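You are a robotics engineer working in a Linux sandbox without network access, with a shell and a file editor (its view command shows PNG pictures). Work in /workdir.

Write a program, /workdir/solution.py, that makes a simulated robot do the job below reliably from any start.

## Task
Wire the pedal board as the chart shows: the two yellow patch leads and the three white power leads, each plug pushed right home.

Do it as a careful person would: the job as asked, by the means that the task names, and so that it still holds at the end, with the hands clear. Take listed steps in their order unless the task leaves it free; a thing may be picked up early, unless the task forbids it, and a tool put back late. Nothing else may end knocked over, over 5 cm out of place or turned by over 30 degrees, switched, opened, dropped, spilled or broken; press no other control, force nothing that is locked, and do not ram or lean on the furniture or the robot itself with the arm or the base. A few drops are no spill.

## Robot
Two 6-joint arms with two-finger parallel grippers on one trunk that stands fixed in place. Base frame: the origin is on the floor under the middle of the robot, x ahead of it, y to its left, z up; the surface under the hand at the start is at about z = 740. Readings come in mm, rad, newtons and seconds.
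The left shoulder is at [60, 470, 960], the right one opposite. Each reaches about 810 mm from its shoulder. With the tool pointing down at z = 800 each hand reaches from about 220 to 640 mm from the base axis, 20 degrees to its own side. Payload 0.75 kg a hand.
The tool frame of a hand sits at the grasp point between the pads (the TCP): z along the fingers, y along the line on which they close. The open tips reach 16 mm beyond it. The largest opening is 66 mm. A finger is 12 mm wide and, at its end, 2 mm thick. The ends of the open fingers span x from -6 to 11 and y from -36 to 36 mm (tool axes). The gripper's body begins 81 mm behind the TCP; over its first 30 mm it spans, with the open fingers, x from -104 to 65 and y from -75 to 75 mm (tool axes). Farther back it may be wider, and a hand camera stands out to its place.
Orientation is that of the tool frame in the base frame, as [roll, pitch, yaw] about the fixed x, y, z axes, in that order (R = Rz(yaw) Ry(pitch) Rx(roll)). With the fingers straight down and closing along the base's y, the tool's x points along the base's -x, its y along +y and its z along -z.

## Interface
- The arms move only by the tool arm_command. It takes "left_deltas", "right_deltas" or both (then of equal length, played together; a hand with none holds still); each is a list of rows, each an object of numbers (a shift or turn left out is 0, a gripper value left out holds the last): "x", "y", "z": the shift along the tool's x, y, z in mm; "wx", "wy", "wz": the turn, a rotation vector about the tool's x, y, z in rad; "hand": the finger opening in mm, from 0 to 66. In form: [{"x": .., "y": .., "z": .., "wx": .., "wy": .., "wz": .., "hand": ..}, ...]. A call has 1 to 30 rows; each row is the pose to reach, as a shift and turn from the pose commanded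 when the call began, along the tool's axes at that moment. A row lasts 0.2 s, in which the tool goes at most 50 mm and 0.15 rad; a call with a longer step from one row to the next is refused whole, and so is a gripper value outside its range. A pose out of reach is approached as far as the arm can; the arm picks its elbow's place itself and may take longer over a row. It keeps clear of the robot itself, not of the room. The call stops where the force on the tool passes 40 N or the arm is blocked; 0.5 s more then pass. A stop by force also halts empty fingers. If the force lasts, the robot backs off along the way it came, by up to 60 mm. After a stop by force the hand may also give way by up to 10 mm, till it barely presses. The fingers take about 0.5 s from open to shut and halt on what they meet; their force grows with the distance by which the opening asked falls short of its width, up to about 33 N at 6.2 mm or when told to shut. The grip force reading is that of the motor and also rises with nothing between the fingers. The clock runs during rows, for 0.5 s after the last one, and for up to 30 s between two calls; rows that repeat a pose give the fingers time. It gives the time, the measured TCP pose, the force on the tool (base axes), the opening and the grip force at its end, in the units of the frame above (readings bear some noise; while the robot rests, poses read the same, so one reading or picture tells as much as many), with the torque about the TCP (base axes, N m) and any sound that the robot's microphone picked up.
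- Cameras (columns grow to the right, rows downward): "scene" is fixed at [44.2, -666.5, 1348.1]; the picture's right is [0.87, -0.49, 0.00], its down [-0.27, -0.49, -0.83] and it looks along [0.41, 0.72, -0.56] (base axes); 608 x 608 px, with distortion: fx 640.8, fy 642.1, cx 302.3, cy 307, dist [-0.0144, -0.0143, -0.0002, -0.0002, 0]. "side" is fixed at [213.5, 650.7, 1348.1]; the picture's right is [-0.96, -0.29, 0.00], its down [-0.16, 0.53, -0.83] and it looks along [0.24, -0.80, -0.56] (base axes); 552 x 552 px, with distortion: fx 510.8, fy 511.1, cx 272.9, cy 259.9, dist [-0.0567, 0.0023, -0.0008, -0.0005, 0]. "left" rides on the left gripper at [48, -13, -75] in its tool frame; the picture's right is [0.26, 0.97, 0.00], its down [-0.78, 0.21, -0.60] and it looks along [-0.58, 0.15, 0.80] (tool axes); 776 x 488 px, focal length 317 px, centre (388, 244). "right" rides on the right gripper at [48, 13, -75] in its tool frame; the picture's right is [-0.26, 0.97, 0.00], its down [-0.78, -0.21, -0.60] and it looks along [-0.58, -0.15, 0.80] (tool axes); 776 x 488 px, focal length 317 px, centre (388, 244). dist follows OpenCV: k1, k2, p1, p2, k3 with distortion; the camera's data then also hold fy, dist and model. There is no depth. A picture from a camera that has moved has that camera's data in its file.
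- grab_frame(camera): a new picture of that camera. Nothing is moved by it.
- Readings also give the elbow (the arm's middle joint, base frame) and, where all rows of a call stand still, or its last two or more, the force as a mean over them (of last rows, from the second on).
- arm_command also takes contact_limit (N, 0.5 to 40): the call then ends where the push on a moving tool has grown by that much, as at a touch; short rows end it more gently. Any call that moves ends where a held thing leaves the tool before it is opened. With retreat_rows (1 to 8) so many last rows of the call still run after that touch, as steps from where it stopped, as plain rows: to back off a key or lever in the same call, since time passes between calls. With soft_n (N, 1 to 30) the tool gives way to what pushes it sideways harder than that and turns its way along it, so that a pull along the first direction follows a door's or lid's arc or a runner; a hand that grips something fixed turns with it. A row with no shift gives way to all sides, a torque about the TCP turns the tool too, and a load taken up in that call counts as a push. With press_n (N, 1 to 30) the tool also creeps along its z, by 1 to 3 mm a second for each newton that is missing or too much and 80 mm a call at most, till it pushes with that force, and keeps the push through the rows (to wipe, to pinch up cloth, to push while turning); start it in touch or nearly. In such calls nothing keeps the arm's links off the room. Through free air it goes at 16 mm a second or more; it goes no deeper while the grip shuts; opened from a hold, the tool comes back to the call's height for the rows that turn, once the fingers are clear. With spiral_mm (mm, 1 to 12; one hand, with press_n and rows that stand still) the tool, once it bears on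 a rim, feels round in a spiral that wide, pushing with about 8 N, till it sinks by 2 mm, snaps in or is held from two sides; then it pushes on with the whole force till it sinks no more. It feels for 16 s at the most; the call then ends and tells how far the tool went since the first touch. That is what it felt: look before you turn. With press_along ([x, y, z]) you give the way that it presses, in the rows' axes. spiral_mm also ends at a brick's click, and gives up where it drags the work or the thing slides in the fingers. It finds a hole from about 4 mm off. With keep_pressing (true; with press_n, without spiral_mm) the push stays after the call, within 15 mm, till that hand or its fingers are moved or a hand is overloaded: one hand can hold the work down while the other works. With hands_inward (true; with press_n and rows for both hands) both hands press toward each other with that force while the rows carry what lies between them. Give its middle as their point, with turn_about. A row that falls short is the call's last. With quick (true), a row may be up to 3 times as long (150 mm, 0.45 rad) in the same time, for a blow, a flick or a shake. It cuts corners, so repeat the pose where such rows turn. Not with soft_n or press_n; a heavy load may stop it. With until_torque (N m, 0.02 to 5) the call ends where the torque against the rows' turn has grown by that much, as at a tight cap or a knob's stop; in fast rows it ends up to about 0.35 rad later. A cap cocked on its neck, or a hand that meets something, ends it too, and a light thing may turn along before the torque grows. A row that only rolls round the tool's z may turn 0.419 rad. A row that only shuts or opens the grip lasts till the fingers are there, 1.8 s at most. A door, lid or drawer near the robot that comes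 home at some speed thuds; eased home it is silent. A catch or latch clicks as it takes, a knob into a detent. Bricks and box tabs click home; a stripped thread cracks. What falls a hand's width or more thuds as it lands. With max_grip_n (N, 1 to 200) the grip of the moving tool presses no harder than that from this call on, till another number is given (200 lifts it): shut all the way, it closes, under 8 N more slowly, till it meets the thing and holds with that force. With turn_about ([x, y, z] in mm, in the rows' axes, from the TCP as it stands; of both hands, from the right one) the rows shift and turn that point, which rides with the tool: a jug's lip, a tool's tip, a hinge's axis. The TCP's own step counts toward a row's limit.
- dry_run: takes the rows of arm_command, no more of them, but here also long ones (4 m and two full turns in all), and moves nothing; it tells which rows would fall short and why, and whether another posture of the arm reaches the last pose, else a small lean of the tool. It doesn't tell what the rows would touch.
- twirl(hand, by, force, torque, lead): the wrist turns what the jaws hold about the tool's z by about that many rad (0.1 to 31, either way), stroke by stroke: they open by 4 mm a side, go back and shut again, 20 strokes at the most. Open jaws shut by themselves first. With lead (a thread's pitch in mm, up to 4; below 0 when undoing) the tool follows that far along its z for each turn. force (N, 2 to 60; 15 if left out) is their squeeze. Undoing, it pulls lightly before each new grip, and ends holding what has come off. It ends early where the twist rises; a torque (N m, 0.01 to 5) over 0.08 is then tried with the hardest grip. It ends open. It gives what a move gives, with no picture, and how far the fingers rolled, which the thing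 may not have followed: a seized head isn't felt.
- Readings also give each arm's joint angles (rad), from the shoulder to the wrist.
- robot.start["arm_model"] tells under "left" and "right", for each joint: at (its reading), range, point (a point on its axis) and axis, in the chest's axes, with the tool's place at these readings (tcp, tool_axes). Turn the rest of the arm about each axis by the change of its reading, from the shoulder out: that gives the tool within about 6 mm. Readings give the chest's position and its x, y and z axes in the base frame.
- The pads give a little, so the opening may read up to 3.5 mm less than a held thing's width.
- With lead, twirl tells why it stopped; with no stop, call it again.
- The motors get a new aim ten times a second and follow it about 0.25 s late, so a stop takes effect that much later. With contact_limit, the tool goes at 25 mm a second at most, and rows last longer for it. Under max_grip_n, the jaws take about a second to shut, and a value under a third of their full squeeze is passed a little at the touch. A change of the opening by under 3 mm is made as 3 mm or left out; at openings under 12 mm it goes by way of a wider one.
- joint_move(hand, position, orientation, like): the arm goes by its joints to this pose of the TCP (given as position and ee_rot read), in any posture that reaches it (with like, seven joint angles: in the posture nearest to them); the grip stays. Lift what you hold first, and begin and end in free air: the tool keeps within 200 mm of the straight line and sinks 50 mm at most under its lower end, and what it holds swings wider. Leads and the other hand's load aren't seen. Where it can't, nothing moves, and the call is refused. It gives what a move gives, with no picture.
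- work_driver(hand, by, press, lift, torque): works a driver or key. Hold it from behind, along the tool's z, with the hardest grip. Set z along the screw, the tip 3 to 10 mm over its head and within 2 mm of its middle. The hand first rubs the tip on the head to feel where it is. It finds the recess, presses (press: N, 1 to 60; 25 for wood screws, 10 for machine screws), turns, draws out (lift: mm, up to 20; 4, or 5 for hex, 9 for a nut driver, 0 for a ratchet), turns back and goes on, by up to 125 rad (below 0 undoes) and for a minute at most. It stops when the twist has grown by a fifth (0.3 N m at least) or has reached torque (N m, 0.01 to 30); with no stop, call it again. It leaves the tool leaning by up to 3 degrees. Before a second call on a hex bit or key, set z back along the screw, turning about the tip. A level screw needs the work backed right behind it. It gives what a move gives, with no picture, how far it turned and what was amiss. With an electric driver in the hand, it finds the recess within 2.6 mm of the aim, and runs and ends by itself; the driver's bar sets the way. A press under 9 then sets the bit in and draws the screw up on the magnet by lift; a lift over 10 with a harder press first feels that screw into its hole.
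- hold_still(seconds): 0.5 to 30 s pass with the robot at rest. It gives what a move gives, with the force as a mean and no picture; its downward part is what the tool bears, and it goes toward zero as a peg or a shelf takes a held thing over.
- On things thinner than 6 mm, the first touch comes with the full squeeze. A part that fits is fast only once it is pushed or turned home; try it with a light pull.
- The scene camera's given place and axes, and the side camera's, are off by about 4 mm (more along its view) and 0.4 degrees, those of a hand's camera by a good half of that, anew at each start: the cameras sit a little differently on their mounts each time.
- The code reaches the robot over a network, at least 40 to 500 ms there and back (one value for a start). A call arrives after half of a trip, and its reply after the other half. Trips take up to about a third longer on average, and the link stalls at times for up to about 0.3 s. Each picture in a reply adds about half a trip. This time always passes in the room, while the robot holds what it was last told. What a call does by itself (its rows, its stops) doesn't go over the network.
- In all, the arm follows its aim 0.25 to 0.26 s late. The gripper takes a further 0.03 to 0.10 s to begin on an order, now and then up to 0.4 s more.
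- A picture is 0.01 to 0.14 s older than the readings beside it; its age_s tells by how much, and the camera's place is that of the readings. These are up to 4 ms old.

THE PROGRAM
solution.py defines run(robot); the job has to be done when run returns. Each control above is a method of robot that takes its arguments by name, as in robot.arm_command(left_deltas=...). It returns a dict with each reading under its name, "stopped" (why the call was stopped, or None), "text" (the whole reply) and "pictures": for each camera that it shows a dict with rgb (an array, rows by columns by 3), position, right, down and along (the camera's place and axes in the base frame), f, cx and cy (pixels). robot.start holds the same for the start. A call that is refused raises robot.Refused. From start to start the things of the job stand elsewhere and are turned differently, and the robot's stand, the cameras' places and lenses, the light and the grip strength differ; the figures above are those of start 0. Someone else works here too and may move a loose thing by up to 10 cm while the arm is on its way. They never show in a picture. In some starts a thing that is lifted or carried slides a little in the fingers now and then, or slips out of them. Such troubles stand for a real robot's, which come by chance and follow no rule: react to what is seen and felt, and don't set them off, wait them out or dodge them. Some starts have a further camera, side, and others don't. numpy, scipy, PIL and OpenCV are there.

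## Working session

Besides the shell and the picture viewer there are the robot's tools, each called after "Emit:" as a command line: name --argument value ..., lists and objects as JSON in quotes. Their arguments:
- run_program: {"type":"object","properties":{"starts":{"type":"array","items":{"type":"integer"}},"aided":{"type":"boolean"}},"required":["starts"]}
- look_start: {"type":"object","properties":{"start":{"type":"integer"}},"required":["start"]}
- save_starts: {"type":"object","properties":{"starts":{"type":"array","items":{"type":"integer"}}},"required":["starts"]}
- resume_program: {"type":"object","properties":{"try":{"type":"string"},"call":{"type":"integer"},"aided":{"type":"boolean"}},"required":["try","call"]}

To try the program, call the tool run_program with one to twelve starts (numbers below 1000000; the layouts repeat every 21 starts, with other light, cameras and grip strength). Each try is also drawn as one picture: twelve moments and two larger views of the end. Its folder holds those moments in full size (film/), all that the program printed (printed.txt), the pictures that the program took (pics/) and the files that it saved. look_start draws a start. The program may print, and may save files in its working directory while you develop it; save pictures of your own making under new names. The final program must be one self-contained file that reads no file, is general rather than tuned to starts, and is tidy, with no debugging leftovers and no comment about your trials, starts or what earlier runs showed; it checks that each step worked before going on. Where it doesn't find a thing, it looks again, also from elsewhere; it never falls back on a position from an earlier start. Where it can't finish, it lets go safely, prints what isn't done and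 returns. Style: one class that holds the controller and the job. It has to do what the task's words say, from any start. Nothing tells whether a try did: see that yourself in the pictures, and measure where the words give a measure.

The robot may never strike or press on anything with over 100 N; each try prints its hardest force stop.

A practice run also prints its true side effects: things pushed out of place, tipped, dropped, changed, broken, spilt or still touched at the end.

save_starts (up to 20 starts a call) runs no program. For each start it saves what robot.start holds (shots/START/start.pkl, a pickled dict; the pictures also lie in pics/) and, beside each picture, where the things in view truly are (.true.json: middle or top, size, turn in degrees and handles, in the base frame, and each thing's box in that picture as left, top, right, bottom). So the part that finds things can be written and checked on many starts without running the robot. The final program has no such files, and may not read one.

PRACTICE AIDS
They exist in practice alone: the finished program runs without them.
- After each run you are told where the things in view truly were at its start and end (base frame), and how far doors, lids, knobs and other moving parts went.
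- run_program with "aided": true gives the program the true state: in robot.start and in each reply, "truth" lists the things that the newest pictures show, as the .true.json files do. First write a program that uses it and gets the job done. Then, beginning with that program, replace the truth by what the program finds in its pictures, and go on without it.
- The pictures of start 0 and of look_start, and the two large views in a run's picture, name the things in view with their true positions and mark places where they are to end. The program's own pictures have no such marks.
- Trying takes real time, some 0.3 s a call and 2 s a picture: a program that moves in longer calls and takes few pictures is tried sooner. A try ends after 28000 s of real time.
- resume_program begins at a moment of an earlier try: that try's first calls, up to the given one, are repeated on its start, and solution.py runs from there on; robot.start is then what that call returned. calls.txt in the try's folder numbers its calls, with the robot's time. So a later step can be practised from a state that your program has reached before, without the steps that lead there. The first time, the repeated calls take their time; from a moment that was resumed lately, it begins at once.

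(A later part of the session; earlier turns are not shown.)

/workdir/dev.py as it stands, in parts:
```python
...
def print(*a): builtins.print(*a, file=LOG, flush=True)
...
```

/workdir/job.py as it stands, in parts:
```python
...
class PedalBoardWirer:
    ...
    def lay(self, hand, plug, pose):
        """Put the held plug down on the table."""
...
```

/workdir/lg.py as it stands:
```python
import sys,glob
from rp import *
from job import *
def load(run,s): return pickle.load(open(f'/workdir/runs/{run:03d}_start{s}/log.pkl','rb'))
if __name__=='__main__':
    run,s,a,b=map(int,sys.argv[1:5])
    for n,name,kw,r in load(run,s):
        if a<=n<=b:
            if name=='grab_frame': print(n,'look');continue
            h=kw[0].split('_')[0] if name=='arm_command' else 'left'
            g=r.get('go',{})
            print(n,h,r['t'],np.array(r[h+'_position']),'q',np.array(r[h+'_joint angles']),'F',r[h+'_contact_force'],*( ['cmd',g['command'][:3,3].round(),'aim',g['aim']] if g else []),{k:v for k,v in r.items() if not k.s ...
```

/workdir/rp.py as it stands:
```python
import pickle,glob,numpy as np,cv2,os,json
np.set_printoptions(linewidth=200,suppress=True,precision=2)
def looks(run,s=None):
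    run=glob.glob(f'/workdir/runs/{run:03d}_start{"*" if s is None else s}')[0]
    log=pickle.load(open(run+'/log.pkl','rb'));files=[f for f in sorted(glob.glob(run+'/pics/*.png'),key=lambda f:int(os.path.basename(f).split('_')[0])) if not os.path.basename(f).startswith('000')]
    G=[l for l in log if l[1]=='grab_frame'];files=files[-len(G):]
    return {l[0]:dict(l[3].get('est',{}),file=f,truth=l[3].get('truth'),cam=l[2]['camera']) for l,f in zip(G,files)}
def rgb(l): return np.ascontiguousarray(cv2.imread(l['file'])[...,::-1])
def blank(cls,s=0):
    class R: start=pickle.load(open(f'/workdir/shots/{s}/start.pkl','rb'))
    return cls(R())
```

```bash
cd /workdir && python3 -c "
import pickle,numpy as np
s=pickle.load(open('shots/0/start.pkl','rb'))
for h in ('left','right'):
    m=s['arm_model'][h]
    print(h,np.array(m['range']).round(3).tolist()); print(np.array(m['axis']).round(3).tolist()); print(np.array(m['point']).round(1).tolist(), m['at'])
"; for s in 0 9 19; do echo == $s; grep -v '^    ' runs/020_start$s/log.txt | cut -c1-200 | head -90; done
```

```text
left [[-3.054, 3.054], [-1.815, 1.222], [0.0, 0.0], [0.035, 3.107], [-3.054, 3.054], [-1.833, 2.199], [-3.054, 3.054]]
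[[0.0, 0.0, -1.0], [0.785, 0.62, 0.0], [0.0, 0.0, 0.0], [0.785, 0.62, 0.0], [-0.619, 0.784, -0.044], [0.785, 0.62, -0.003], [0.012, -0.011, 1.0]]
[[60.0, 470.0, -48.0], [60.0, 470.0, 0.0], [60.0, 470.0, 0.0], [144.5, 363.0, 273.8], [268.3, 206.2, 282.7], [330.3, 127.8, 287.1], [329.0, 128.9, 182.4]] [0.90234, 0.26599, 0.00017, 1.2603, 0.00297, 1.63118, 0.89815]
right [[-3.054, 3.054], [-1.815, 1.222], [0.0, 0.0], [0.035, 3.107], [-3.054, 3.054], [-1.833, 2.199], [-3.054, 3.054]]
[[0.0, 0.0, 1.0], [-0.783, 0.622, 0.0], [0.0, 0.0, 0.0], [-0.783, 0.622, 0.0], [0.622, 0.782, 0.045], [-0.783, 0.622, 0.002], [-0.01, -0.01, -1.0]]
[[60.0, -470.0, -48.1], [60.0, -470.0, 0.0], [60.0, -470.0, 0.0], [141.8, -367.1, 276.2], [266.1, -210.7, 285.1], [328.3, -132.5, 289.6], [327.2, -133.6, 184.9]] [0.89902, 0.24819, 0.0, 1.27776, 0.00192, 1.62996, 0.89186]
== 0
  fingers left 0.89 [-0.8 -1.5 3.2] [0.8 0.3 0.5]
  find_board 0 left True [0.6 -78.2 1.5] -23.2
  fingers right 0.86 [2.5 -1.1 0.2] [2.3 1.7 -1.6]
  find_board 0 right True [4.8 -73.2 2.3] -1.4
  plan yellow [-52 -76 341] CHORUS OUT -105.0
  plan yellow [-68 -121 341] DELAY IN -155.0
  plan yellow [-72 145 4] FUZZ OUT 155.0
  plan yellow [-70 97 5] CHORUS IN -25.0
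  plan white [-57 53 352] POWER 18 V 25.0
  plan white [-64 5 352] CHORUS 18 V -65.0
  plan white [-56 238 2] FUZZ 9 V 195.0
  plan white [-55 190 2] POWER 9 V 105.0
  plan white [-92 -208 6] POWER 12 V 65.0
  plan white [-87 -255 6] DELAY 12 V -195.0
  loose y[-52 -76 341]>-105 y[-68 -121 341]>-155 y[-72 145 4]>155 y[-70 97 5]>-25 w[-57 53 352]>25 w[-64 5 352]>-65 w[-56 238 2]>195 w[-55 190 2]>105 w[-92 -208 6]>65 w[-87 -255 6]>-195
WIRE 12 DELAY IN -155.0 real 52
 PICK 12 right tilt 40 at [-68 -121 341]
   picked -0.1 19 [-84.0 -114.6 -28.5]  F [-2.9 -2.6 4.2] w 12.6 32.6
 PUSH True snap True n 14 max 22 roll 0 q [0.71 0.62 1.76 -1.10 0.48 1.63] 40 [30.6 -1.0 -0.0] [-0.5 0.1] F [-5.7 -3.5 3.8] w 12.6 33.1
 HOME 43 gap 0.3
  loose y[-45 -66 20]>-105 y[-72 145 4]>155 y[-69 97 3]>-25 w[-57 53 352]>25 w[-64 5 352]>-65 w[-56 238 2]>195 w[-55 190 2]>105 w[-92 -208 6]>65 w[-87 -255 6]>-195
WIRE 45 CHORUS OUT -105.0 real 163
 PICK 45 right tilt 50 at [-45 -66 20]
   picked 0.6 52 [-62.2 -72.3 -28.8]  F [-1.5 -0.8 1.9] w 12.3 32.8
 PUSH True snap True n 15 max 25 roll 0 q [0.84 0.71 1.69 -1.46 0.61 2.03] 74 [29.4 -0.3 1.6] [-0.3 -0.1] F [-7.6 -5.2 4.6] w 12.3 33.0
 PUSH True snap False n 8 max 25 roll 0 q [0.84 0.72 1.69 -1.51 0.63 2.09] 83 [30.3 0.2 -0.1] [-0.7 -0.1] F [-11.4 -7.2 8.7] w 12.3 33.1
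 PUSH True snap False n 8 max 25 roll 0 q [0.85 0.72 1.69 -1.52 0.64 2.10] 92 [29.4 -0.1 -0.1] [-0.7 -0.1] F [-5.7 -4.7 2.2] w 12.3 32.4
 PUSH True snap False n 8 max 25 roll 0 q [0.85 0.73 1.69 -1.54 0.64 2.12] 101 [28.8 -0.1 -0.2] [-0.7 -0.1] F [-8.1 -6.1 6.8] w 12.3 32.9
 HOME 103 gap 2.3
  loose y[-72 145 4]>155 y[-69 97 3]>-25 w[-57 53 352]>25 w[-64 5 352]>-65 w[-56 238 2]>195 w[-55 190 2]>105 w[-92 -208 6]>65 w[-87 -255 6]>-195
WIRE 103 CHORUS 18 V -65.0 real 354
 PICK 103 right tilt 40 at [-64 5 352]
   picked 1.0 110 [-80.5 9.9 -27.4]  F [-0.1 0.3 -0.2] w 9.8 33.2
 PUSH True snap True n 6 max 13 roll 0 q [0.85 0.78 1.42 -0.85 0.67 1.44] 123 [9.8 -0.1 0.1] [-0.1 0.1] F [-5.9 -4.1 3.6] w 9.6 33.0
 HOME 126 gap -0.2
  loose y[-72 145 4]>155 y[-69 97 3]>-25 w[-52 62 23]>25 w[-57 238 3]>195 w[-55 190 2]>105 w[-92 -208 6]>65 w[-87 -255 6]>-195
WIRE 129 POWER 18 V 25.0 real 438
 PICK 129 right tilt 40 at [-52 62 23]
   picked 0.1 137 [-67.4 56.5 -28.3]  F [-1.6 -4.4 4.6] w 9.6 33.0
 PUSH True snap True n 6 max 13 roll 0 q [0.96 1.02 0.94 -0.74 0.90 1.33] 150 [9.4 0.0 -0.1] [-0.4 -0.2] F [-6.8 -5.9 4.0] w 9.6 33.0
 HOME 153 gap 0.2
  loose y[-72 145 4]>155 y[-69 97 3]>-25 w[-57 238 3]>195 w[-55 190 2]>105 w[-92 -208 6]>65 w[-87 -255 6]>-195
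WIRE 153 CHORUS IN -25.0 real 522
 PICK 153 right tilt 40 at [-69 97 3]
   picked -0.1 160 [-86.0 95.1 -28.5]  F [-3.4 -8.3 3.2] w 12.6 32.6
 PUSH True snap True n 11 max 16 roll 0 q [0.90 0.87 1.25 -0.82 0.75 1.41] 178 [30.9 -0.5 -0.0] [-0.3 -0.1] F [-4.0 -4.2 1.5] w 12.6 33.2
 HOME 181 gap 0.2
  loose y[-73 148 49]>155 w[-57 238 3]>195 w[-55 190 2]>105 w[-92 -208 6]>65 w[-87 -255 6]>-195
WIRE 184 FUZZ OUT 155.0 real 629
 PICK 184 left tilt 40 at [-73 148 49]
   picked 0.1 191 [-83.3 134.6 -28.3]  F [-2.6 1.4 6.5] w 12.6 33.3
 PUSH True snap True n 15 max 25 roll -0 q [0.83 0.73 1.53 -0.98 0.59 1.55] 213 [33.1 1.2 -0.1] [0.4 -0.2] F [-3.9 2.8 2.7] w 12.6 33.3
 HOME 216 gap -0.2
  loose w[-57 238 3]>195 w[-55 190 2]>105 w[-92 -208 6]>65 w[-87 -255 6]>-195
WIRE 216 POWER 9 V 105.0 real 757
 PICK 216 left tilt 40 at [-55 190 2]
   picked 0.1 223 [-75.3 187.9 -28.3]  F [-2.2 3.1 3.1] w 9.6 32.8
 PUSH True snap True n 8 max 16 roll -0 q [0.89 0.83 1.32 -0.83 0.70 1.41] 238 [10.3 0.1 0.4] [0.3 -0.0] F [-5.4 4.8 4.2] w 9.6 33.1
 HOME 241 gap -0.2
  loose w[-56 244 26]>195 w[-92 -208 6]>65 w[-87 -255 6]>-195
WIRE 243 FUZZ 9 V 195.0 real 851
 PICK 243 left tilt 40 at [-56 244 26]
   picked 0.2 250 [-71.9 234.6 -28.3]  F [-2.9 2.5 2.6] w 9.6 33.2
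 PUSH True snap True n 7 max 13 roll -0 q [0.77 0.65 1.68 -1.09 0.50 1.62] 264 [10.1 -0.2 -0.3] [0.2 -0.1] F [-7.2 2.4 6.1] w 9.6 32.8
 HOME 267 gap -0.1
  loose w[-92 -208 6]>65 w[-87 -255 6]>-195
WIRE 267 POWER 12 V 65.0 real 942
 PICK 267 right tilt 40 at [-92 -208 6]
   picked -0.1 274 [-109.6 -207.9 -28.5]  F [-1.3 -2.5 1.3] w 9.8 33.2
 PUSH True snap True n 8 max 10 roll 10 q [0.96 1.08 0.81 -0.63 0.83 1.34] 290 [10.1 -0.1 -0.1] [-0.1 -0.1] F [-1.0 0.8 3.5] w 9.6 33.3
 HOME 293 gap -0.2
  loose w[-97 -230 285]>-195
WIRE 295 DELAY 12 V -195.0 real 1057
 PICK 295 right tilt 40 at [-97 -230 285]
   picked 0.2 302 [-101.8 -211.6 -28.3]  F [-0.9 0.2 5.0] w 9.6 32.8
 PUSH True snap True n 7 max 16 roll 0 q [0.65 0.56 1.88 -1.27 0.42 1.75] 316 [10.2 -0.2 0.1] [0.1 -0.0] F [-7.1 -4.2 6.4] w 9.6 32.3
 HOME 319 gap -0.8
INSPECT 328 y-105:-0.1 y-155:0.2 y155:0.3 y-25:0.1 w25:0.0 w-65:0.1 w195:0.1 w105:0.1 w65:-0.0 w-195:-0.2
END real 1221 calls 329
== 9
  fingers left 0.82 [-2.1 -1.9 0.2] [0.2 -0.8 2.5]
  find_board 0 left True [-17.3 131.4 1.1] -2.7
  fingers right 0.97 [0.7 0.7 -0.5] [-0.4 1.3 -0.7]
  find_board 0 right True [-29.3 128.0 2.5] -54.1
  plan yellow [-80 68 -4] FUZZ OUT 155.0
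  plan yellow [-84 20 356] CHORUS IN -25.0
  plan yellow [-119 -159 24] CHORUS OUT -105.0
  plan yellow [-102 -203 21] DELAY IN -155.0
  plan white [-44 -35 -1] POWER 18 V 25.0
  plan white [-45 -83 -1] CHORUS 18 V -65.0
  plan white [-59 216 14] FUZZ 9 V 195.0
  plan white [-48 169 14] POWER 9 V 105.0
  plan white [-81 -275 1] POWER 12 V 65.0
  plan white [-77 -323 357] DELAY 12 V -195.0
  loose y[-80 68 -4]>155 y[-84 20 356]>-25 y[-119 -159 24]>-105 y[-102 -203 21]>-155 w[-44 -35 -1]>25 w[-45 -83 -1]>-65 w[-59 216 14]>195 w[-48 169 14]>105 w[-81 -275 1]>65 w[-77 -323 357]>-195
WIRE 12 POWER 9 V 105.0 real 66
 PICK 12 left tilt 40 at [-48 169 14]
   picked -0.5 19 [-65.3 163.4 -28.9]  F [-1.7 1.3 2.4] w 9.9 24.0
 PUSH True snap True n 8 max 19 roll -0 q [0.57 0.46 2.07 -1.43 0.29 1.91] 34 [10.6 0.2 0.3] [-0.1 -0.1] F [-4.9 2.0 6.8] w 9.9 23.4
 HOME 37 gap -0.6
  loose y[-80 68 -4]>155 y[-84 20 356]>-25 y[-119 -159 24]>-105 y[-102 -203 21]>-155 w[-44 -35 -2]>25 w[-45 -83 -1]>-65 w[-58 219 19]>195 w[-81 -275 1]>65 w[-77 -323 357]>-195
WIRE 39 FUZZ 9 V 195.0 real 161
 PICK 39 left tilt 30 at [-58 219 19]
   picked 0.1 46 [-70.5 214.1 -27.9]  F [-1.8 0.7 0.8] w 9.9 23.6
 PUSH False snap False n 5 max 13 roll -30 q [0.59 -0.36 2.18 -0.27 0.83 0.99] 58 [-118.2 -47.0 215.6] [11.9 0.3] F [1.6 0.5 -3.1] w 9.9 23.7
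 PUSH False snap False n 5 max 13 roll -30 q [0.55 -0.32 2.13 -0.24 0.80 0.93] 70 [-100.4 -43.9 219.0] [11.8 0.2] F [-0.2 0.5 -2.2] w 9.9 23.9
 PUSH False snap False n 5 max 13 roll -30 q [0.45 -0.27 2.05 -0.11 0.85 0.76] 82 [-83.7 -38.1 225.9] [11.3 0.4] F [-1.6 1.2 -2.1] w 9.9 23.9
 PUSH False snap False n 5 max 13 roll -30 q [0.39 -0.24 2.01 -0.04 0.88 0.66] 94 [-75.5 -27.0 229.1] [11.2 -0.0] F [-1.8 1.2 -2.5] w 9.9 23.6
 PUSH False snap False n 5 max 13 roll -30 q [0.35 -0.23 1.98 -0.01 0.89 0.60] 106 [-67.8 -19.8 232.7] [11.1 -0.0] F [-0.3 0.9 -1.7] w 9.9 24.2
 PUSH False snap False n 5 max 13 roll -30 q [0.29 -0.20 1.97 0.03 0.86 0.54] 118 [-54.2 -8.1 227.2] [11.0 -0.1] F [-0.9 -0.3 -2.6] w 9.9 24.1
 PUSH False snap False n 5 max 13 roll -30 q [0.26 -0.18 1.94 0.06 0.87 0.48] 130 [-46.9 -4.2 231.8] [10.3 -0.0] F [-2.2 1.2 -2.4] w 9.9 24.5
 PUSH False snap False n 5 max 13 roll -30 q [0.43 -0.21 1.83 -0.09 1.01 0.72] 142 [-64.1 -40.2 271.8] [11.8 0.2] F [-1.4 0.1 -2.0] w 9.9 23.7
 PUSH False snap False n 5 max 13 roll -30 q [0.36 -0.11 1.73 0.05 1.11 0.59] 154 [-52.2 -40.1 263.6] [11.4 0.3] F [-2.5 1.1 -1.3] w 9.9 24.2
 PUSH False snap False n 5 max 13 roll -30 q [0.33 -0.12 1.69 0.07 1.14 0.55] 166 [-51.8 -33.2 277.3] [10.7 0.2] F [-3.3 0.4 -2.6] w 9.7 24.1
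! SETBACK 167 the plug does not find its socket
FUZZ 9 V: the plug does not find its socket
 LAY 168 [-70.0 68.3 -40.5 0.0 0.0]
! STOP 170 stopped in row 27 (left hand): the force on the tool passed its limit at 46 N (the readings are from after the stop); the commanded pose is now the measured one
Traceback (most recent call last):
  File "solution.py", line 1010, in work
  File "solution.py", line 1068, in wire
  File "solution.py", line 964, in wire
  File "solution.py", line 1089, in enter
  File "solution.py", line 932, in enter
<run_path>.Setback: the plug does not find its socket

During handling of the above exception, another exception occurred:

Traceback (most recent call last):
  File "solution.py", line 1115, in run
  File "solution.py", line 1119, in experiment
  File "solution.py", line 998, in run
  File "solution.py", line 1014, in work
  File "solution.py", line 988, in recover
  File "solution.py", line 1087, in lay
  File "solution.py", line 882, in lay
  File "solution.py", line 733, in travel
  File "solution.py", line 1080, in go
  File "solution.py", line 254, in go
<run_path>.Setback: stopped in row 27 (left hand): the force on the tool passed its limit at 46 N (the readings are from after the stop); the commanded pose is now the measured one

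END real 1167 calls 170
== 19
  fingers left 0.93 [2.7 -3.5 -1.3] [2.3 1.8 -1.3]
  find_board 0 left True [-2.7 16.5 1.5] 1.1
  fingers right 0.92 [3.8 0.1 -0.1] [0.4 2.5 -0.1]
  find_board 0 right True [-1.6 19.1 2.0] -1.4
  plan yellow [-67 -111 15] CHORUS OUT -105.0
  plan yellow [-55 -158 14] DELAY IN -155.0
  plan yellow [-99 83 343] FUZZ OUT 155.0
  plan yellow [-113 37 343] CHORUS IN -25.0
  plan white [-28 -1 -5] POWER 18 V 25.0
  plan white [-33 -49 354] CHORUS 18 V -65.0
  plan white [-75 -207 8] POWER 12 V 65.0
  plan white [-68 -255 8] DELAY 12 V -195.0
  plan white [-75 207 -3] FUZZ 9 V 195.0
  plan white [-77 159 -3] POWER 9 V 105.0
  loose y[-67 -111 15]>-105 y[-55 -158 14]>-155 y[-99 83 343]>155 y[-113 37 343]>-25 w[-28 -1 -5]>25 w[-33 -49 354]>-65 w[-75 -207 8]>65 w[-68 -255 8]>-195 w[-75 207 -3]>195 w[-77 159 -3]>105
WIRE 11 CHORUS OUT -105.0 real 54
 PICK 11 right tilt 40 at [-67 -111 15]
   picked -0.6 18 [-84.8 -115.9 -29.0]  F [-4.3 -4.4 6.2] w 12.6 32.8
 PUSH False snap False n 4 max 10 roll 0 q [0.94 0.83 1.31 -0.72 0.73 1.47] 29 [2.4 -0.6 -1.0] [-0.3 -0.0] F [-4.8 -5.2 1.7] w 12.6 33.0
 PUSH True snap True n 13 max 22 roll 0 q [0.90 0.88 1.20 -0.68 0.75 1.38] 48 [31.3 -0.6 0.1] [-0.5 0.2] F [-1.0 -1.5 3.2] w 12.6 32.6
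 HOME 51 gap 0.2
  loose y[-38 -174 347]>-155 y[-99 83 343]>155 y[-113 37 343]>-25 w[-28 -1 -5]>25 w[-33 -49 354]>-65 w[-75 -207 8]>65 w[-68 -255 8]>-195 w[-75 207 -3]>195 w[-77 159 -3]>105
WIRE 53 DELAY IN -155.0 real 189
 PICK 53 right tilt 40 at [-38 -174 347]
   picked 0.3 60 [-53.6 -169.8 -28.1]  F [-1.7 -3.7 1.6] w 12.6 32.8
 PUSH True snap True n 14 max 25 roll 0 q [0.84 0.77 1.45 -0.86 0.63 1.55] 81 [32.0 -0.9 -0.1] [-0.7 -0.0] F [-11.4 -8.7 6.2] w 12.3 33.0
 HOME 84 gap 0.4
  loose y[-99 83 343]>155 y[-113 37 343]>-25 w[-28 -1 -5]>25 w[-33 -49 354]>-65 w[-75 -207 8]>65 w[-68 -255 8]>-195 w[-75 207 -3]>195 w[-77 159 -3]>105
WIRE 84 CHORUS 18 V -65.0 real 289
 PICK 84 right tilt 40 at [-33 -49 354]
   picked 0.3 92 [-51.7 -46.5 -28.1]  F [4.2 5.3 5.3] w 9.7 33.3
 PUSH True snap True n 6 max 13 roll 0 q [0.95 1.00 0.97 -0.68 0.86 1.37] 105 [9.8 -0.1 -0.2] [-0.5 -0.2] F [-4.6 -3.0 2.4] w 9.6 32.9
 HOME 108 gap -0.3
  loose y[-99 83 343]>155 y[-113 37 343]>-25 w[-26 0 -4]>25 w[-75 -207 8]>65 w[-68 -255 8]>-195 w[-75 207 -3]>195 w[-77 159 -3]>105
WIRE 111 CHORUS IN -25.0 real 373
 PICK 111 left tilt 40 at [-113 37 343]
   picked -0.8 119 [-131.6 42.4 -29.2]  F [-1.3 2.3 3.2] w 12.3 33.1
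 PUSH True snap True n 14 max 22 roll -0 q [0.95 0.93 1.12 -0.78 0.81 1.40] 140 [31.7 0.4 -1.0] [0.1 -0.3] F [-2.1 2.0 1.5] w 12.3 33.2
 HOME 143 gap -1.0
  loose y[-86 99 47]>155 w[-26 0 -4]>25 w[-75 -207 8]>65 w[-68 -255 8]>-195 w[-75 207 -3]>195 w[-77 159 -3]>105
WIRE 145 POWER 18 V 25.0 real 500
 PICK 145 left tilt 40 at [-26 0 -4]
   picked 0.5 154 [-43.0 0.4 -27.9]  F [1.2 1.3 4.4] w 9.4 33.6
 PUSH True snap True n 7 max 13 roll -0 q [0.89 0.80 1.39 -0.91 0.67 1.51] 168 [10.6 0.3 -0.2] [0.1 -0.1] F [-5.9 5.4 3.4] w 9.3 33.3
 HOME 171 gap -0.6
  loose y[-86 99 47]>155 w[-75 -207 8]>65 w[-68 -255 8]>-195 w[-75 207 -3]>195 w[-77 159 -3]>105
WIRE 171 POWER 9 V 105.0 real 600
 PICK 171 left tilt 40 at [-77 159 -3]
   picked 0.3 178 [-94.6 158.4 -28.1]  F [-1.9 1.9 1.6] w 9.7 33.4
 PUSH True snap True n 7 max 13 roll -0 q [0.77 0.65 1.69 -1.07 0.51 1.63] 192 [10.2 -0.0 -0.3] [0.2 -0.1] F [-6.8 4.1 3.8] w 9.6 33.2
 HOME 195 gap -0.4
  loose y[-86 99 47]>155 w[-75 -207 8]>65 w[-68 -255 8]>-195 w[-69 219 25]>195
WIRE 197 FUZZ OUT 155.0 real 688
 PICK 197 left tilt 40 at [-86 99 47]
   picked 2.4 206 [-96.3 86.0 -26.0]  F [-2.8 3.0 12.8] w 12.3 32.7
 PUSH True snap True n 13 max 16 roll -0 q [0.69 0.57 1.86 -1.31 0.42 1.81] 226 [31.8 0.4 0.0] [0.3 0.1] F [-4.5 1.5 2.2] w 12.3 33.5
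 HOME 229 gap -0.4
  loose w[-75 -207 8]>65 w[-68 -255 8]>-195 w[-69 219 25]>195
WIRE 229 FUZZ 9 V 195.0 real 881
 PICK 229 left tilt 50 at [-69 219 25]
   picked 55.2 231 [-89.2 207.2 25.9]  F [-1.6 1.7 2.1] w 18.3 0.0
! SETBACK 231 the plug is not where it was
FUZZ 9 V: the plug is not where it was
  loose w[-75 -207 8]>65 w[-68 -255 8]>-195 w[-8 243 -2]>195
WIRE 235 FUZZ 9 V 195.0 real 918
 PICK 235 left tilt 40 at [-8 243 -2]
   picked 0.1 242 [-24.5 243.2 -28.3]  F [-1.6 1.0 1.4] w 9.6 33.5
 PUSH True snap True n 7 max 16 roll -0 q [0.61 0.52 1.96 -1.44 0.36 1.90] 256 [10.4 -0.0 -0.1] [0.3 0.0] F [-10.2 3.8 6.7] w 9.6 32.9
 HOME 259 gap -0.9
  loose w[-75 -207 8]>65 w[-68 -255 8]>-195
WIRE 259 POWER 12 V 65.0 real 1008
 PICK 259 right tilt 40 at [-75 -207 8]
   picked -0.2 266 [-94.4 -208.6 -28.6]  F [-2.3 -3.3 3.2] w 9.7 33.0
 PUSH True snap False n 2 max 4 roll 30 q [0.95 1.16 0.35 -0.31 0.79 1.28] 276 [31.3 -7.2 118.5] [0.4 1.7] F [-9.2 -13.9 4.0] w 9.6 32.9
 HOME 279 gap -20.8
! STOP 280 stopped in row 4 (right hand): the force on the tool passed its limit at 40 N (the readings are from after the stop); the commanded pose is now the measured one
Traceback (most recent call last):
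  File "solution.py", line 1115, in run
  File "solution.py", line 1119, in experiment
  File "solution.py", line 998, in run
  File "solution.py", line 1003, in work
  File "solution.py", line 811, in locate
  File "solution.py", line 1062, in survey
  File "solution.py", line 773, in survey
  File "solution.py", line 733, in travel
  File "solution.py", line 1080, in go
  File "solution.py", line 254, in go
<run_path>.Setback: stopped in row 4 (right hand): the force on the tool passed its limit at 40 N (the readings are from after the stop); the commanded pose is now the measured one

END real 1106 calls 280
```

```bash
cd /workdir && python3 lg.py 20 19 266 276 | cut -c1-260; grep -n "^ *2[67][0-9]" runs/020_start19/calls.txt | sed -n 8,18p | cut -c1-300; python3 lg.py 20 9 46 53 | cut -c1-260;  sed -n 46,53p runs/020_start9/calls.txt | cut -c1-300
```

```text
266 right 377.4 [ 428.6 -158.1  754.8] q [ 0.87  0.63  0.    1.94 -1.46  0.43  2.15] F [-2.3, -3.3, 3.2] {}
267 left 379.9 [334.  403.6 980.5] q [ 0.26 -0.23  0.    2.09 -0.04  1.26  0.26] F [1.8, -1.4, -0.4] cmd [334. 403. 988.] aim [ 0.26 -0.24  2.08 -0.03  1.27  0.26] {}
268 right 384.7 [482.5 116.1 823.3] q [ 1.03  1.13  0.    0.69 -0.57  0.63  1.61] F [-4.8, -8.3, 0.6] cmd [486. 120. 836.] aim [ 1.03  1.13  0.66 -0.56  0.63  1.6 ] {}
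269 look
270 right 387.2 [490.  115.  794.3] q [ 1.02  1.2   0.    0.65 -0.55  0.58  1.58] F [-3.9, -7.0, 1.8] cmd [494. 119. 808.] aim [ 1.01  1.2   0.62 -0.54  0.59  1.57] {}
271 look
272 right 389.1 [495.6 115.8 800. ] q [ 1.01  1.21  0.    0.61 -0.51  0.6   1.55] F [-2.4, -3.3, 2.7] cmd [498. 119. 809.] aim [ 1.01  1.21  0.58 -0.5   0.61  1.54] {}
273 right 390.2 [500.2 119.3 818.2] q [ 1.    1.21  0.    0.56 -0.48  0.62  1.51] F [-7.4, -13.3, 3.9] cmd [502. 120. 815.] aim [ 1.    1.22  0.55 -0.49  0.62  1.51] {}
274 right 392.2 [503.9 121.  828.1] q [ 1.    1.2   0.    0.55 -0.48  0.63  1.52] F [-8.9, -15.9, 5.2] cmd [505. 121. 820.] aim [ 1.    1.22  0.53 -0.48  0.62  1.51] {}
275 right 393.5 [533.1 108.7 882.5] q [ 0.96  1.18  0.    0.43 -0.41  0.72  1.41] F [-11.7, -17.5, 4.7] {}
276 right 394.9 [531.3 109.6 916.9] q [ 0.95  1.16  0.    0.35 -0.31  0.8   1.28] F [-9.1, -14.0, 4.0] {}
267:267 379.9 s arm_command
268:268 384.7 s arm_command
269:269 384.9 s grab_frame
270:270 387.2 s arm_command
271:271 387.4 s grab_frame
272:272 389.1 s arm_command
273:273 390.2 s arm_command
274:274 392.2 s arm_command
275:275 393.5 s arm_command
276:276 394.9 s arm_command
277:277 395.1 s grab_frame
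46 left 87.5 [432.5 380.4 758.3] q [ 0.4   0.44  0.    2.29 -1.56  0.31  2.25] F [-1.8, 0.8, 0.8] {}
47 left 90.4 [451.4 376.4 833.7] q [0.23 0.19 0.   2.31 0.11 0.08 0.4 ] F [-0.3, -0.9, 1.3] cmd [474. 373. 834.] aim [ 0.03  0.3   2.25  1.58  0.44 -1.25] {}
48 look
49 left 92.4 [451.6 377.7 833.9] q [0.23 0.19 0.   2.31 0.05 0.08 0.46] F [-0.1, 0.4, -0.2] cmd [481. 374. 802.] aim [ 0.02  0.41  2.21  1.7   0.45 -1.39] {}
50 look
51 left 97.8 [456.  377.8 835.8] q [ 0.23  0.2   0.    2.29 -0.03  0.09  0.54] F [0.1, -1.3, 1.9] cmd [486. 374. 803.] aim [ 0.02  0.41  2.19  1.68  0.45 -1.37] {}
52 left 102.5 [460.5 378.4 835.9] q [0.22 0.21 0.   2.28 0.03 0.09 0.46] F [0.7, -1.1, 2.0] cmd [490. 375. 803.] aim [ 0.02  0.42  2.18  1.67  0.46 -1.36] {}
53 left 103.8 [460.8 380.7 835.7] q [ 0.23  0.21  0.    2.28 -0.13  0.09  0.64] F [0.0, -0.3, 0.1] cmd [494. 375. 803.] aim [ 0.01  0.43  2.16  1.66  0.46 -1.35] {}
46 87.5 s arm_command
47 90.4 s arm_command
48 90.7 s grab_frame
49 92.4 s arm_command
50 92.7 s grab_frame
51 97.8 s arm_command
52 102.5 s arm_command
53 103.8 s arm_command
```

```bash
cd /workdir && awk '/WIRE 45/,/HOME 103/' runs/020_start0/log.txt | sed -n 8,50p | cut -c1-130; echo; awk '/WIRE 184/,/HOME 216/' runs/020_start0/log.txt | sed -n 9,50p | cut -c1-130; ls runs/020_start0 | head -3; cat runs/020_start0/printed.txt | tail -20 | cut -c1-250
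```

```text
    look 54 right m=11 tcp [-64.6 -103.6 39.4] corr [0.1 0.1 0.3] [1 -0 -0] board [-3.2 -73.4 2.7] -3.4
     fit yellow [16.9 0.3 -9.9] [-0.5 -0.8] 0.68
    look 56 right m=5 tcp [-57.0 -106.7 7.9] corr [0.2 -0.1 0.1] [0 0 -0] board [-3.3 -73.5 2.7] -3.6
     fit yellow [17.3 0.1 -9.8] [-0.4 0.1] 0.61
      at   59 [-0.2 0.6 -0.7] [0.1 -0.1] F [-1.8 -1.5 1.8] w 12.2 33.1
      F  4 60 [1.9 -0.8 0.4] [-0.4 0.2] F [-2.4 -0.5 -0.5] w 12.2 32.8
      F  7 61 [2.3 -0.7 0.1] [0.3 0.2] F [-3.6 1.2 -0.1] w 12.2 33.6
      F 10 62 [3.6 -0.8 -0.2] [0.2 0.2] F [-4.6 2.6 -2.6] w 12.2 33.1
      F 13 63 [9.0 -0.5 2.8] [0.3 0.4] F [-9.9 1.1 -0.3] w 12.3 33.0
      F 13 64 [12.5 -0.3 2.6] [0.2 0.1] F [-12.1 -0.1 -0.1] w 12.3 32.8
      F 13 65 [16.4 -0.1 2.5] [0.1 0.1] F [-13.8 -0.6 0.3] w 12.3 32.9
      F 13 66 [16.7 -0.1 2.3] [0.0 0.1] F [-15.2 -2.4 2.5] w 12.3 33.3
      F 16 67 [18.0 -0.1 2.1] [-0.0 0.0] F [-16.1 -0.4 1.3] w 12.3 32.9
      F 19 68 [18.7 -0.4 1.7] [-0.1 -0.0] F [-19.9 0.2 0.4] w 12.3 33.2
      F 22 69 [21.0 -0.2 1.9] [-0.1 -0.0] F [-17.5 1.1 -0.8] w 12.3 33.4
      F 22 70 [23.0 -0.2 1.7] [-0.0 -0.1] F [-18.2 1.5 -1.1] w 12.3 32.8
      F 25 71 [25.3 -0.1 1.9] [0.1 -0.0] F [-18.2 4.0 -1.9] w 12.3 33.1
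      F 25 SNAP 72 [29.1 -0.3 1.8] [0.2 -0.0] F [-15.9 5.5 -3.4] w 12.3 33.3
      F 18 SNAP 73 [29.7 -0.1 1.5] [-0.1 -0.0] F [-22.8 -2.7 3.3] w 12.3 33.0
      F  0 SNAP 74 [29.4 -0.3 1.6] [-0.3 -0.1] F [-7.6 -5.2 4.6] w 12.3 33.0
 PUSH True snap True n 15 max 25 roll 0 q [0.84 0.71 1.69 -1.46 0.61 2.03] 74 [29.4 -0.3 1.6] [-0.3 -0.1] F [-7.6 -5.2 4.6] w 12.3
    look 75 right m=7 tcp [-18.1 -105.2 11.9] corr [-0.3 0.1 0.4] [1 -1 0] board [-2.9 -73.4 2.9] -3.7
     fit yellow [16.6 0.3 -11.5] [-0.5 -1.5] 0.73
      at   75 [28.5 0.0 -0.4] [-0.3 -1.5] F [-7.6 -5.2 4.6] w 12.3 33.0
      F 13 76 [28.8 0.1 -0.5] [-0.8 -0.6] F [-20.1 -3.6 3.9] w 12.3 32.9
      F 16 77 [29.0 0.2 -0.5] [-0.8 -0.4] F [-23.7 -5.1 7.4] w 12.3 32.4
      F 19 78 [29.1 0.1 -0.6] [-0.8 -0.3] F [-25.7 -3.1 6.6] w 12.3 32.6
      F 22 79 [29.5 0.2 -0.6] [-0.7 -0.3] F [-27.8 -1.6 4.7] w 12.3 33.0
      F 25 80 [29.8 0.1 -0.5] [-0.6 -0.1] F [-30.3 -4.4 5.3] w 12.3 32.5
      F 25 81 [30.2 0.4 -0.4] [-0.5 -0.1] F [-30.1 -3.3 5.5] w 12.3 33.2
      F 25 82 [30.4 0.4 -0.3] [-0.5 -0.1] F [-29.2 -3.6 5.6] w 12.3 33.0
      F  0 83 [30.3 0.2 -0.1] [-0.7 -0.1] F [-11.4 -7.2 8.7] w 12.3 33.1
 PUSH True snap False n 8 max 25 roll 0 q [0.84 0.72 1.69 -1.51 0.63 2.09] 83 [30.3 0.2 -0.1] [-0.7 -0.1] F [-11.4 -7.2 8.7] w 12.
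    look 84 right m=7 tcp [-16.7 -105.1 11.2] corr [-0.2 -0.2 0.1] [-1 -1 1] board [-2.6 -73.2 3.1] -3.8
     fit yellow [14.9 0.3 -11.6] [-0.5 -2.0] 0.7
      at   84 [28.4 0.0 -0.3] [-0.6 -0.6] F [-11.4 -7.2 8.7] w 12.3 33.1
      F 13 85 [28.7 0.1 -0.4] [-0.7 -0.2] F [-22.4 -5.1 7.1] w 12.3 32.8
      F 16 86 [28.8 0.2 -0.4] [-0.7 -0.2] F [-24.7 -4.0 7.1] w 12.3 33.0
      F 19 87 [28.9 0.2 -0.4] [-0.8 -0.2] F [-27.5 -4.8 7.0] w 12.3 33.5
      F 22 88 [29.3 0.1 -0.6] [-0.7 -0.2] F [-28.8 -3.5 5.6] w 12.3 32.4
      F 25 89 [29.6 0.1 -0.6] [-0.5 -0.2] F [-27.9 -2.0 4.2] w 12.3 32.8
      F 25 90 [29.7 0.1 -0.6] [-0.6 -0.2] F [-26.4 -1.2 3.3] w 12.3 33.3
      F 25 91 [29.8 0.1 -0.6] [-0.5 -0.2] F [-28.7 -2.4 5.3] w 12.3 32.9

     fit yellow [17.3 0.0 -11.1] [0.4 0.2] 0.84
    look 195 left m=3 tcp [-57.1 155.1 10.1] corr [0.2 0.0 -0.0] [0 -0 1] board [-2.2 -72.7 4.0] -2.2
     fit yellow [17.2 -0.0 -11.0] [0.2 0.4] 0.8
      at   198 [-0.3 -0.4 -0.7] [0.2 0.1] F [-2.5 2.9 0.6] w 12.6 33.3
      F  4 199 [2.6 1.8 -0.2] [0.2 0.0] F [-4.8 2.9 1.2] w 12.6 33.1
      F  7 200 [4.4 0.8 0.4] [-0.5 0.3] F [-3.3 -2.6 -0.3] w 12.6 32.9
      F 10 201 [9.9 1.3 0.7] [-0.2 0.2] F [-6.9 -0.9 -1.8] w 12.6 33.3
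      F 10 202 [14.1 1.3 0.5] [0.3 0.0] F [-10.1 1.2 0.0] w 12.6 32.7
      F 10 203 [18.5 1.3 0.7] [0.2 0.1] F [-11.2 1.8 1.4] w 12.6 32.7
      F 10 204 [18.6 1.2 0.5] [0.4 -0.0] F [-14.4 3.3 3.0] w 12.6 33.0
      F 13 205 [19.4 1.3 0.2] [0.5 -0.1] F [-16.6 0.9 3.2] w 12.6 32.9
      F 16 206 [19.9 1.4 0.2] [0.4 -0.1] F [-18.0 0.8 4.3] w 12.6 32.9
      F 19 207 [20.3 1.4 0.1] [0.3 -0.2] F [-21.8 3.0 3.1] w 12.6 33.5
      F 22 208 [20.8 1.5 -0.1] [0.5 -0.2] F [-23.8 0.8 2.7] w 12.6 33.3
      F 25 209 [23.0 1.3 -0.0] [0.1 -0.2] F [-21.3 -0.5 -0.2] w 12.6 32.7
      F 25 210 [26.7 1.6 -0.1] [0.1 -0.1] F [-20.4 -0.1 -0.8] w 12.6 33.2
      F 25 SNAP 211 [32.8 1.7 0.1] [-0.2 0.0] F [-16.2 -4.0 -2.7] w 12.6 32.4
      F 18 SNAP 212 [33.2 1.7 -0.3] [0.3 -0.2] F [-23.8 1.8 4.2] w 12.6 33.0
      F  0 SNAP 213 [33.1 1.2 -0.1] [0.4 -0.2] F [-3.9 2.8 2.7] w 12.6 33.3
 PUSH True snap True n 15 max 25 roll -0 q [0.83 0.73 1.53 -0.98 0.59 1.55] 213 [33.1 1.2 -0.1] [0.4 -0.2] F [-3.9 2.8 2.7] w 12.6
    look 214 left m=4 tcp [-15.8 155.2 11.4] corr [-1.9 -0.7 0.2] [0 -0 6] board [-1.3 -72.2 4.0] -8.7
     fit yellow [16.8 -0.1 -10.9] [0.1 0.1] 0.84
 HOME 216 gap -0.2
calls.txt
ck_103.pkl
ck_12.pkl
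```

```bash
cd /workdir && cat runs/020_start4/log.txt | cut -c1-220 | head -30; grep -A1 "look" runs/020_start9/log.txt | head -12 | cut -c1-260; python3 -c "
import pickle,numpy as np
L=pickle.load(open('tmp/lay.pkl','rb'))
for s in range(21):
    B,P=L[s]; print(s,np.round(B).tolist(),'plug x',round(min(c[0] for k,c,y in P)),round(max(c[0] for k,c,y in P)),'y',round(min(c[1] for k,c,y in P)),round(max(c[1] for k,c,y in P)),'yaw',round(min(y for k,c,y in P)),round(max(y for k,c,y in P)))
"
```

```text
  fingers left 0.83 [1.9 1.0 -0.7] [-2.3 0.9 2.5]
  find_board 0 left True [-14.6 92.7 3.5] -147.0
  fingers right 0.96 [2.4 -2.3 -1.3] [-0.4 0.9 5.3]
  find_board 0 right True [-14.2 98.6 4.8] -153.5
    look 4 left m=10 tcp [-106.2 201.8 138.2] corr [5.8 -1.8 1.9] [2 7 1] board [-17.6 100.4 9.4] -133.6
     seen w[-122 211 333]0.80/134 w[-37 374 279]0.61/118 | gaps
    look 7 left m=14 tcp [-116.2 70.3 136.7] corr [-2.8 1.5 0.6] [1 8 1] board [-17.4 101.4 7.2] -112.0
     seen y[-141 108 5]1.00/166 w[-145 168 333]0.82/159 w[-123 210 333]0.84/151 w[-96 -23 0]0.86/145 w[-96 25 0]0.86/143 w[-51 458 101]0.61/114 w[-77 365 281]0.64/108 y[-162 326 275]0.61/81 w[-162 338 276]0.64/65 | gaps
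    look 9 left m=13 tcp [-112.4 -70.7 134.6] corr [-0.3 0.0 -0.7] [3 4 -1] board [-17.3 101.5 6.6] -111.6
     seen y[-141 108 5]0.98/154 y[-137 60 5]0.98/154 w[-46 -204 21]0.89/157 w[-96 -23 1]0.89/155 w[-96 25 1]0.89/148 w[-28 -248 21]0.84/155 w[-146 168 333]0.68/133 w[-124 211 334]0.64/120 | gaps
    look 12 right m=9 tcp [-112.6 -205.6 131.3] corr [1.7 -3.2 0.9] [9 4 0] board [-16.1 103.2 6.2] -107.7
     seen w[-46 -203 22]1.00/180 y[-114 -148 37]0.95/176 w[-27 -248 22]0.98/159 | gaps
  find_board 14 right False [-16.1 103.2 6.2] -107.7
    look 14 right m=5 tcp [-67.3 -275.3 128.4] corr [0.0 0.0 0.0] [0 0 0] board [-16.1 103.2 6.2] -107.7
Traceback (most recent call last):
  File "solution.py", line 1115, in run
    try: experiment(p)
         ~~~~~~~~~~^^^
  File "solution.py", line 1119, in experiment
    Dev(robot).run()
    ~~~~~~~~~~~~~~^^
  File "solution.py", line 997, in run
    self.find_leads()
    ~~~~~~~~~~~~~~~^^
  File "solution.py", line 1064, in find_leads
    super().find_leads()
    ~~~~~~~~~~~~~~~~~~^^
  File "solution.py", line 784, in find_leads
    found = self.distinct(found + self.survey(x, y, WIRING))
                                  ~~~~~~~~~~~^^^^^^^^^^^^^^
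--
    look 14 left m=4 tcp [-66.3 166.4 25.5] corr [-0.0 0.2 0.0] [-2 0 0] board [-32.6 129.4 3.5] -33.2
     fit white [-47.6 169.0 -40.7] [14.1 -0.5] 0.95
    look 16 left m=2 tcp [-65.7 164.8 -9.1] corr [0.0 -0.0 0.1] [-0 -0 0] board [-32.6 129.4 3.5] -33.1
0 [535.0, -31.0, 0.0] plug x 418 469 y -289 205 yaw -20 6
1 [503.0, -19.0, 5.0] plug x 373 426 y -284 185 yaw -22 2
2 [530.0, -3.0, 3.0] plug x 366 442 y -302 241 yaw -4 4
3 [499.0, -31.0, -1.0] plug x 359 433 y -267 219 yaw -30 23
4 [505.0, 140.0, -6.0] plug x 349 438 y -101 376 yaw -33 31
5 [523.0, 95.0, 4.0] plug x 385 444 y -165 308 yaw -24 14
6 [527.0, -53.0, 2.0] plug x 378 481 y -279 85 yaw -22 34
7 [524.0, 67.0, -7.0] plug x 362 454 y -186 261 yaw -22 30
8 [528.0, -14.0, 1.0] plug x 366 442 y -248 262 yaw -13 32
9 [499.0, 169.0, -3.0] plug x 370 444 y -154 380 yaw -6 22
10 [504.0, 115.0, -2.0] plug x 351 432 y -136 329 yaw -1 30
11 [531.0, 105.0, -3.0] plug x 351 460 y -94 346 yaw -31 25
12 [525.0, -6.0, 2.0] plug x 390 470 y -276 271 yaw -30 28
13 [549.0, 106.0, 5.0] plug x 404 466 y -120 386 yaw -20 14
14 [557.0, 143.0, -1.0] plug x 395 480 y -146 353 yaw -33 26
15 [523.0, -52.0, 0.0] plug x 364 476 y -288 175 yaw -28 3
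16 [543.0, 166.0, -4.0] plug x 397 478 y -84 414 yaw -28 -2
17 [534.0, -11.0, -4.0] plug x 354 476 y -215 266 yaw -33 6
18 [568.0, 135.0, 4.0] plug x 369 478 y -81 281 yaw -24 1
19 [529.0, 59.0, -0.0] plug x 408 483 y -195 270 yaw -17 14
20 [504.0, -36.0, 1.0] plug x 370 444 y -251 199 yaw -15 28
```

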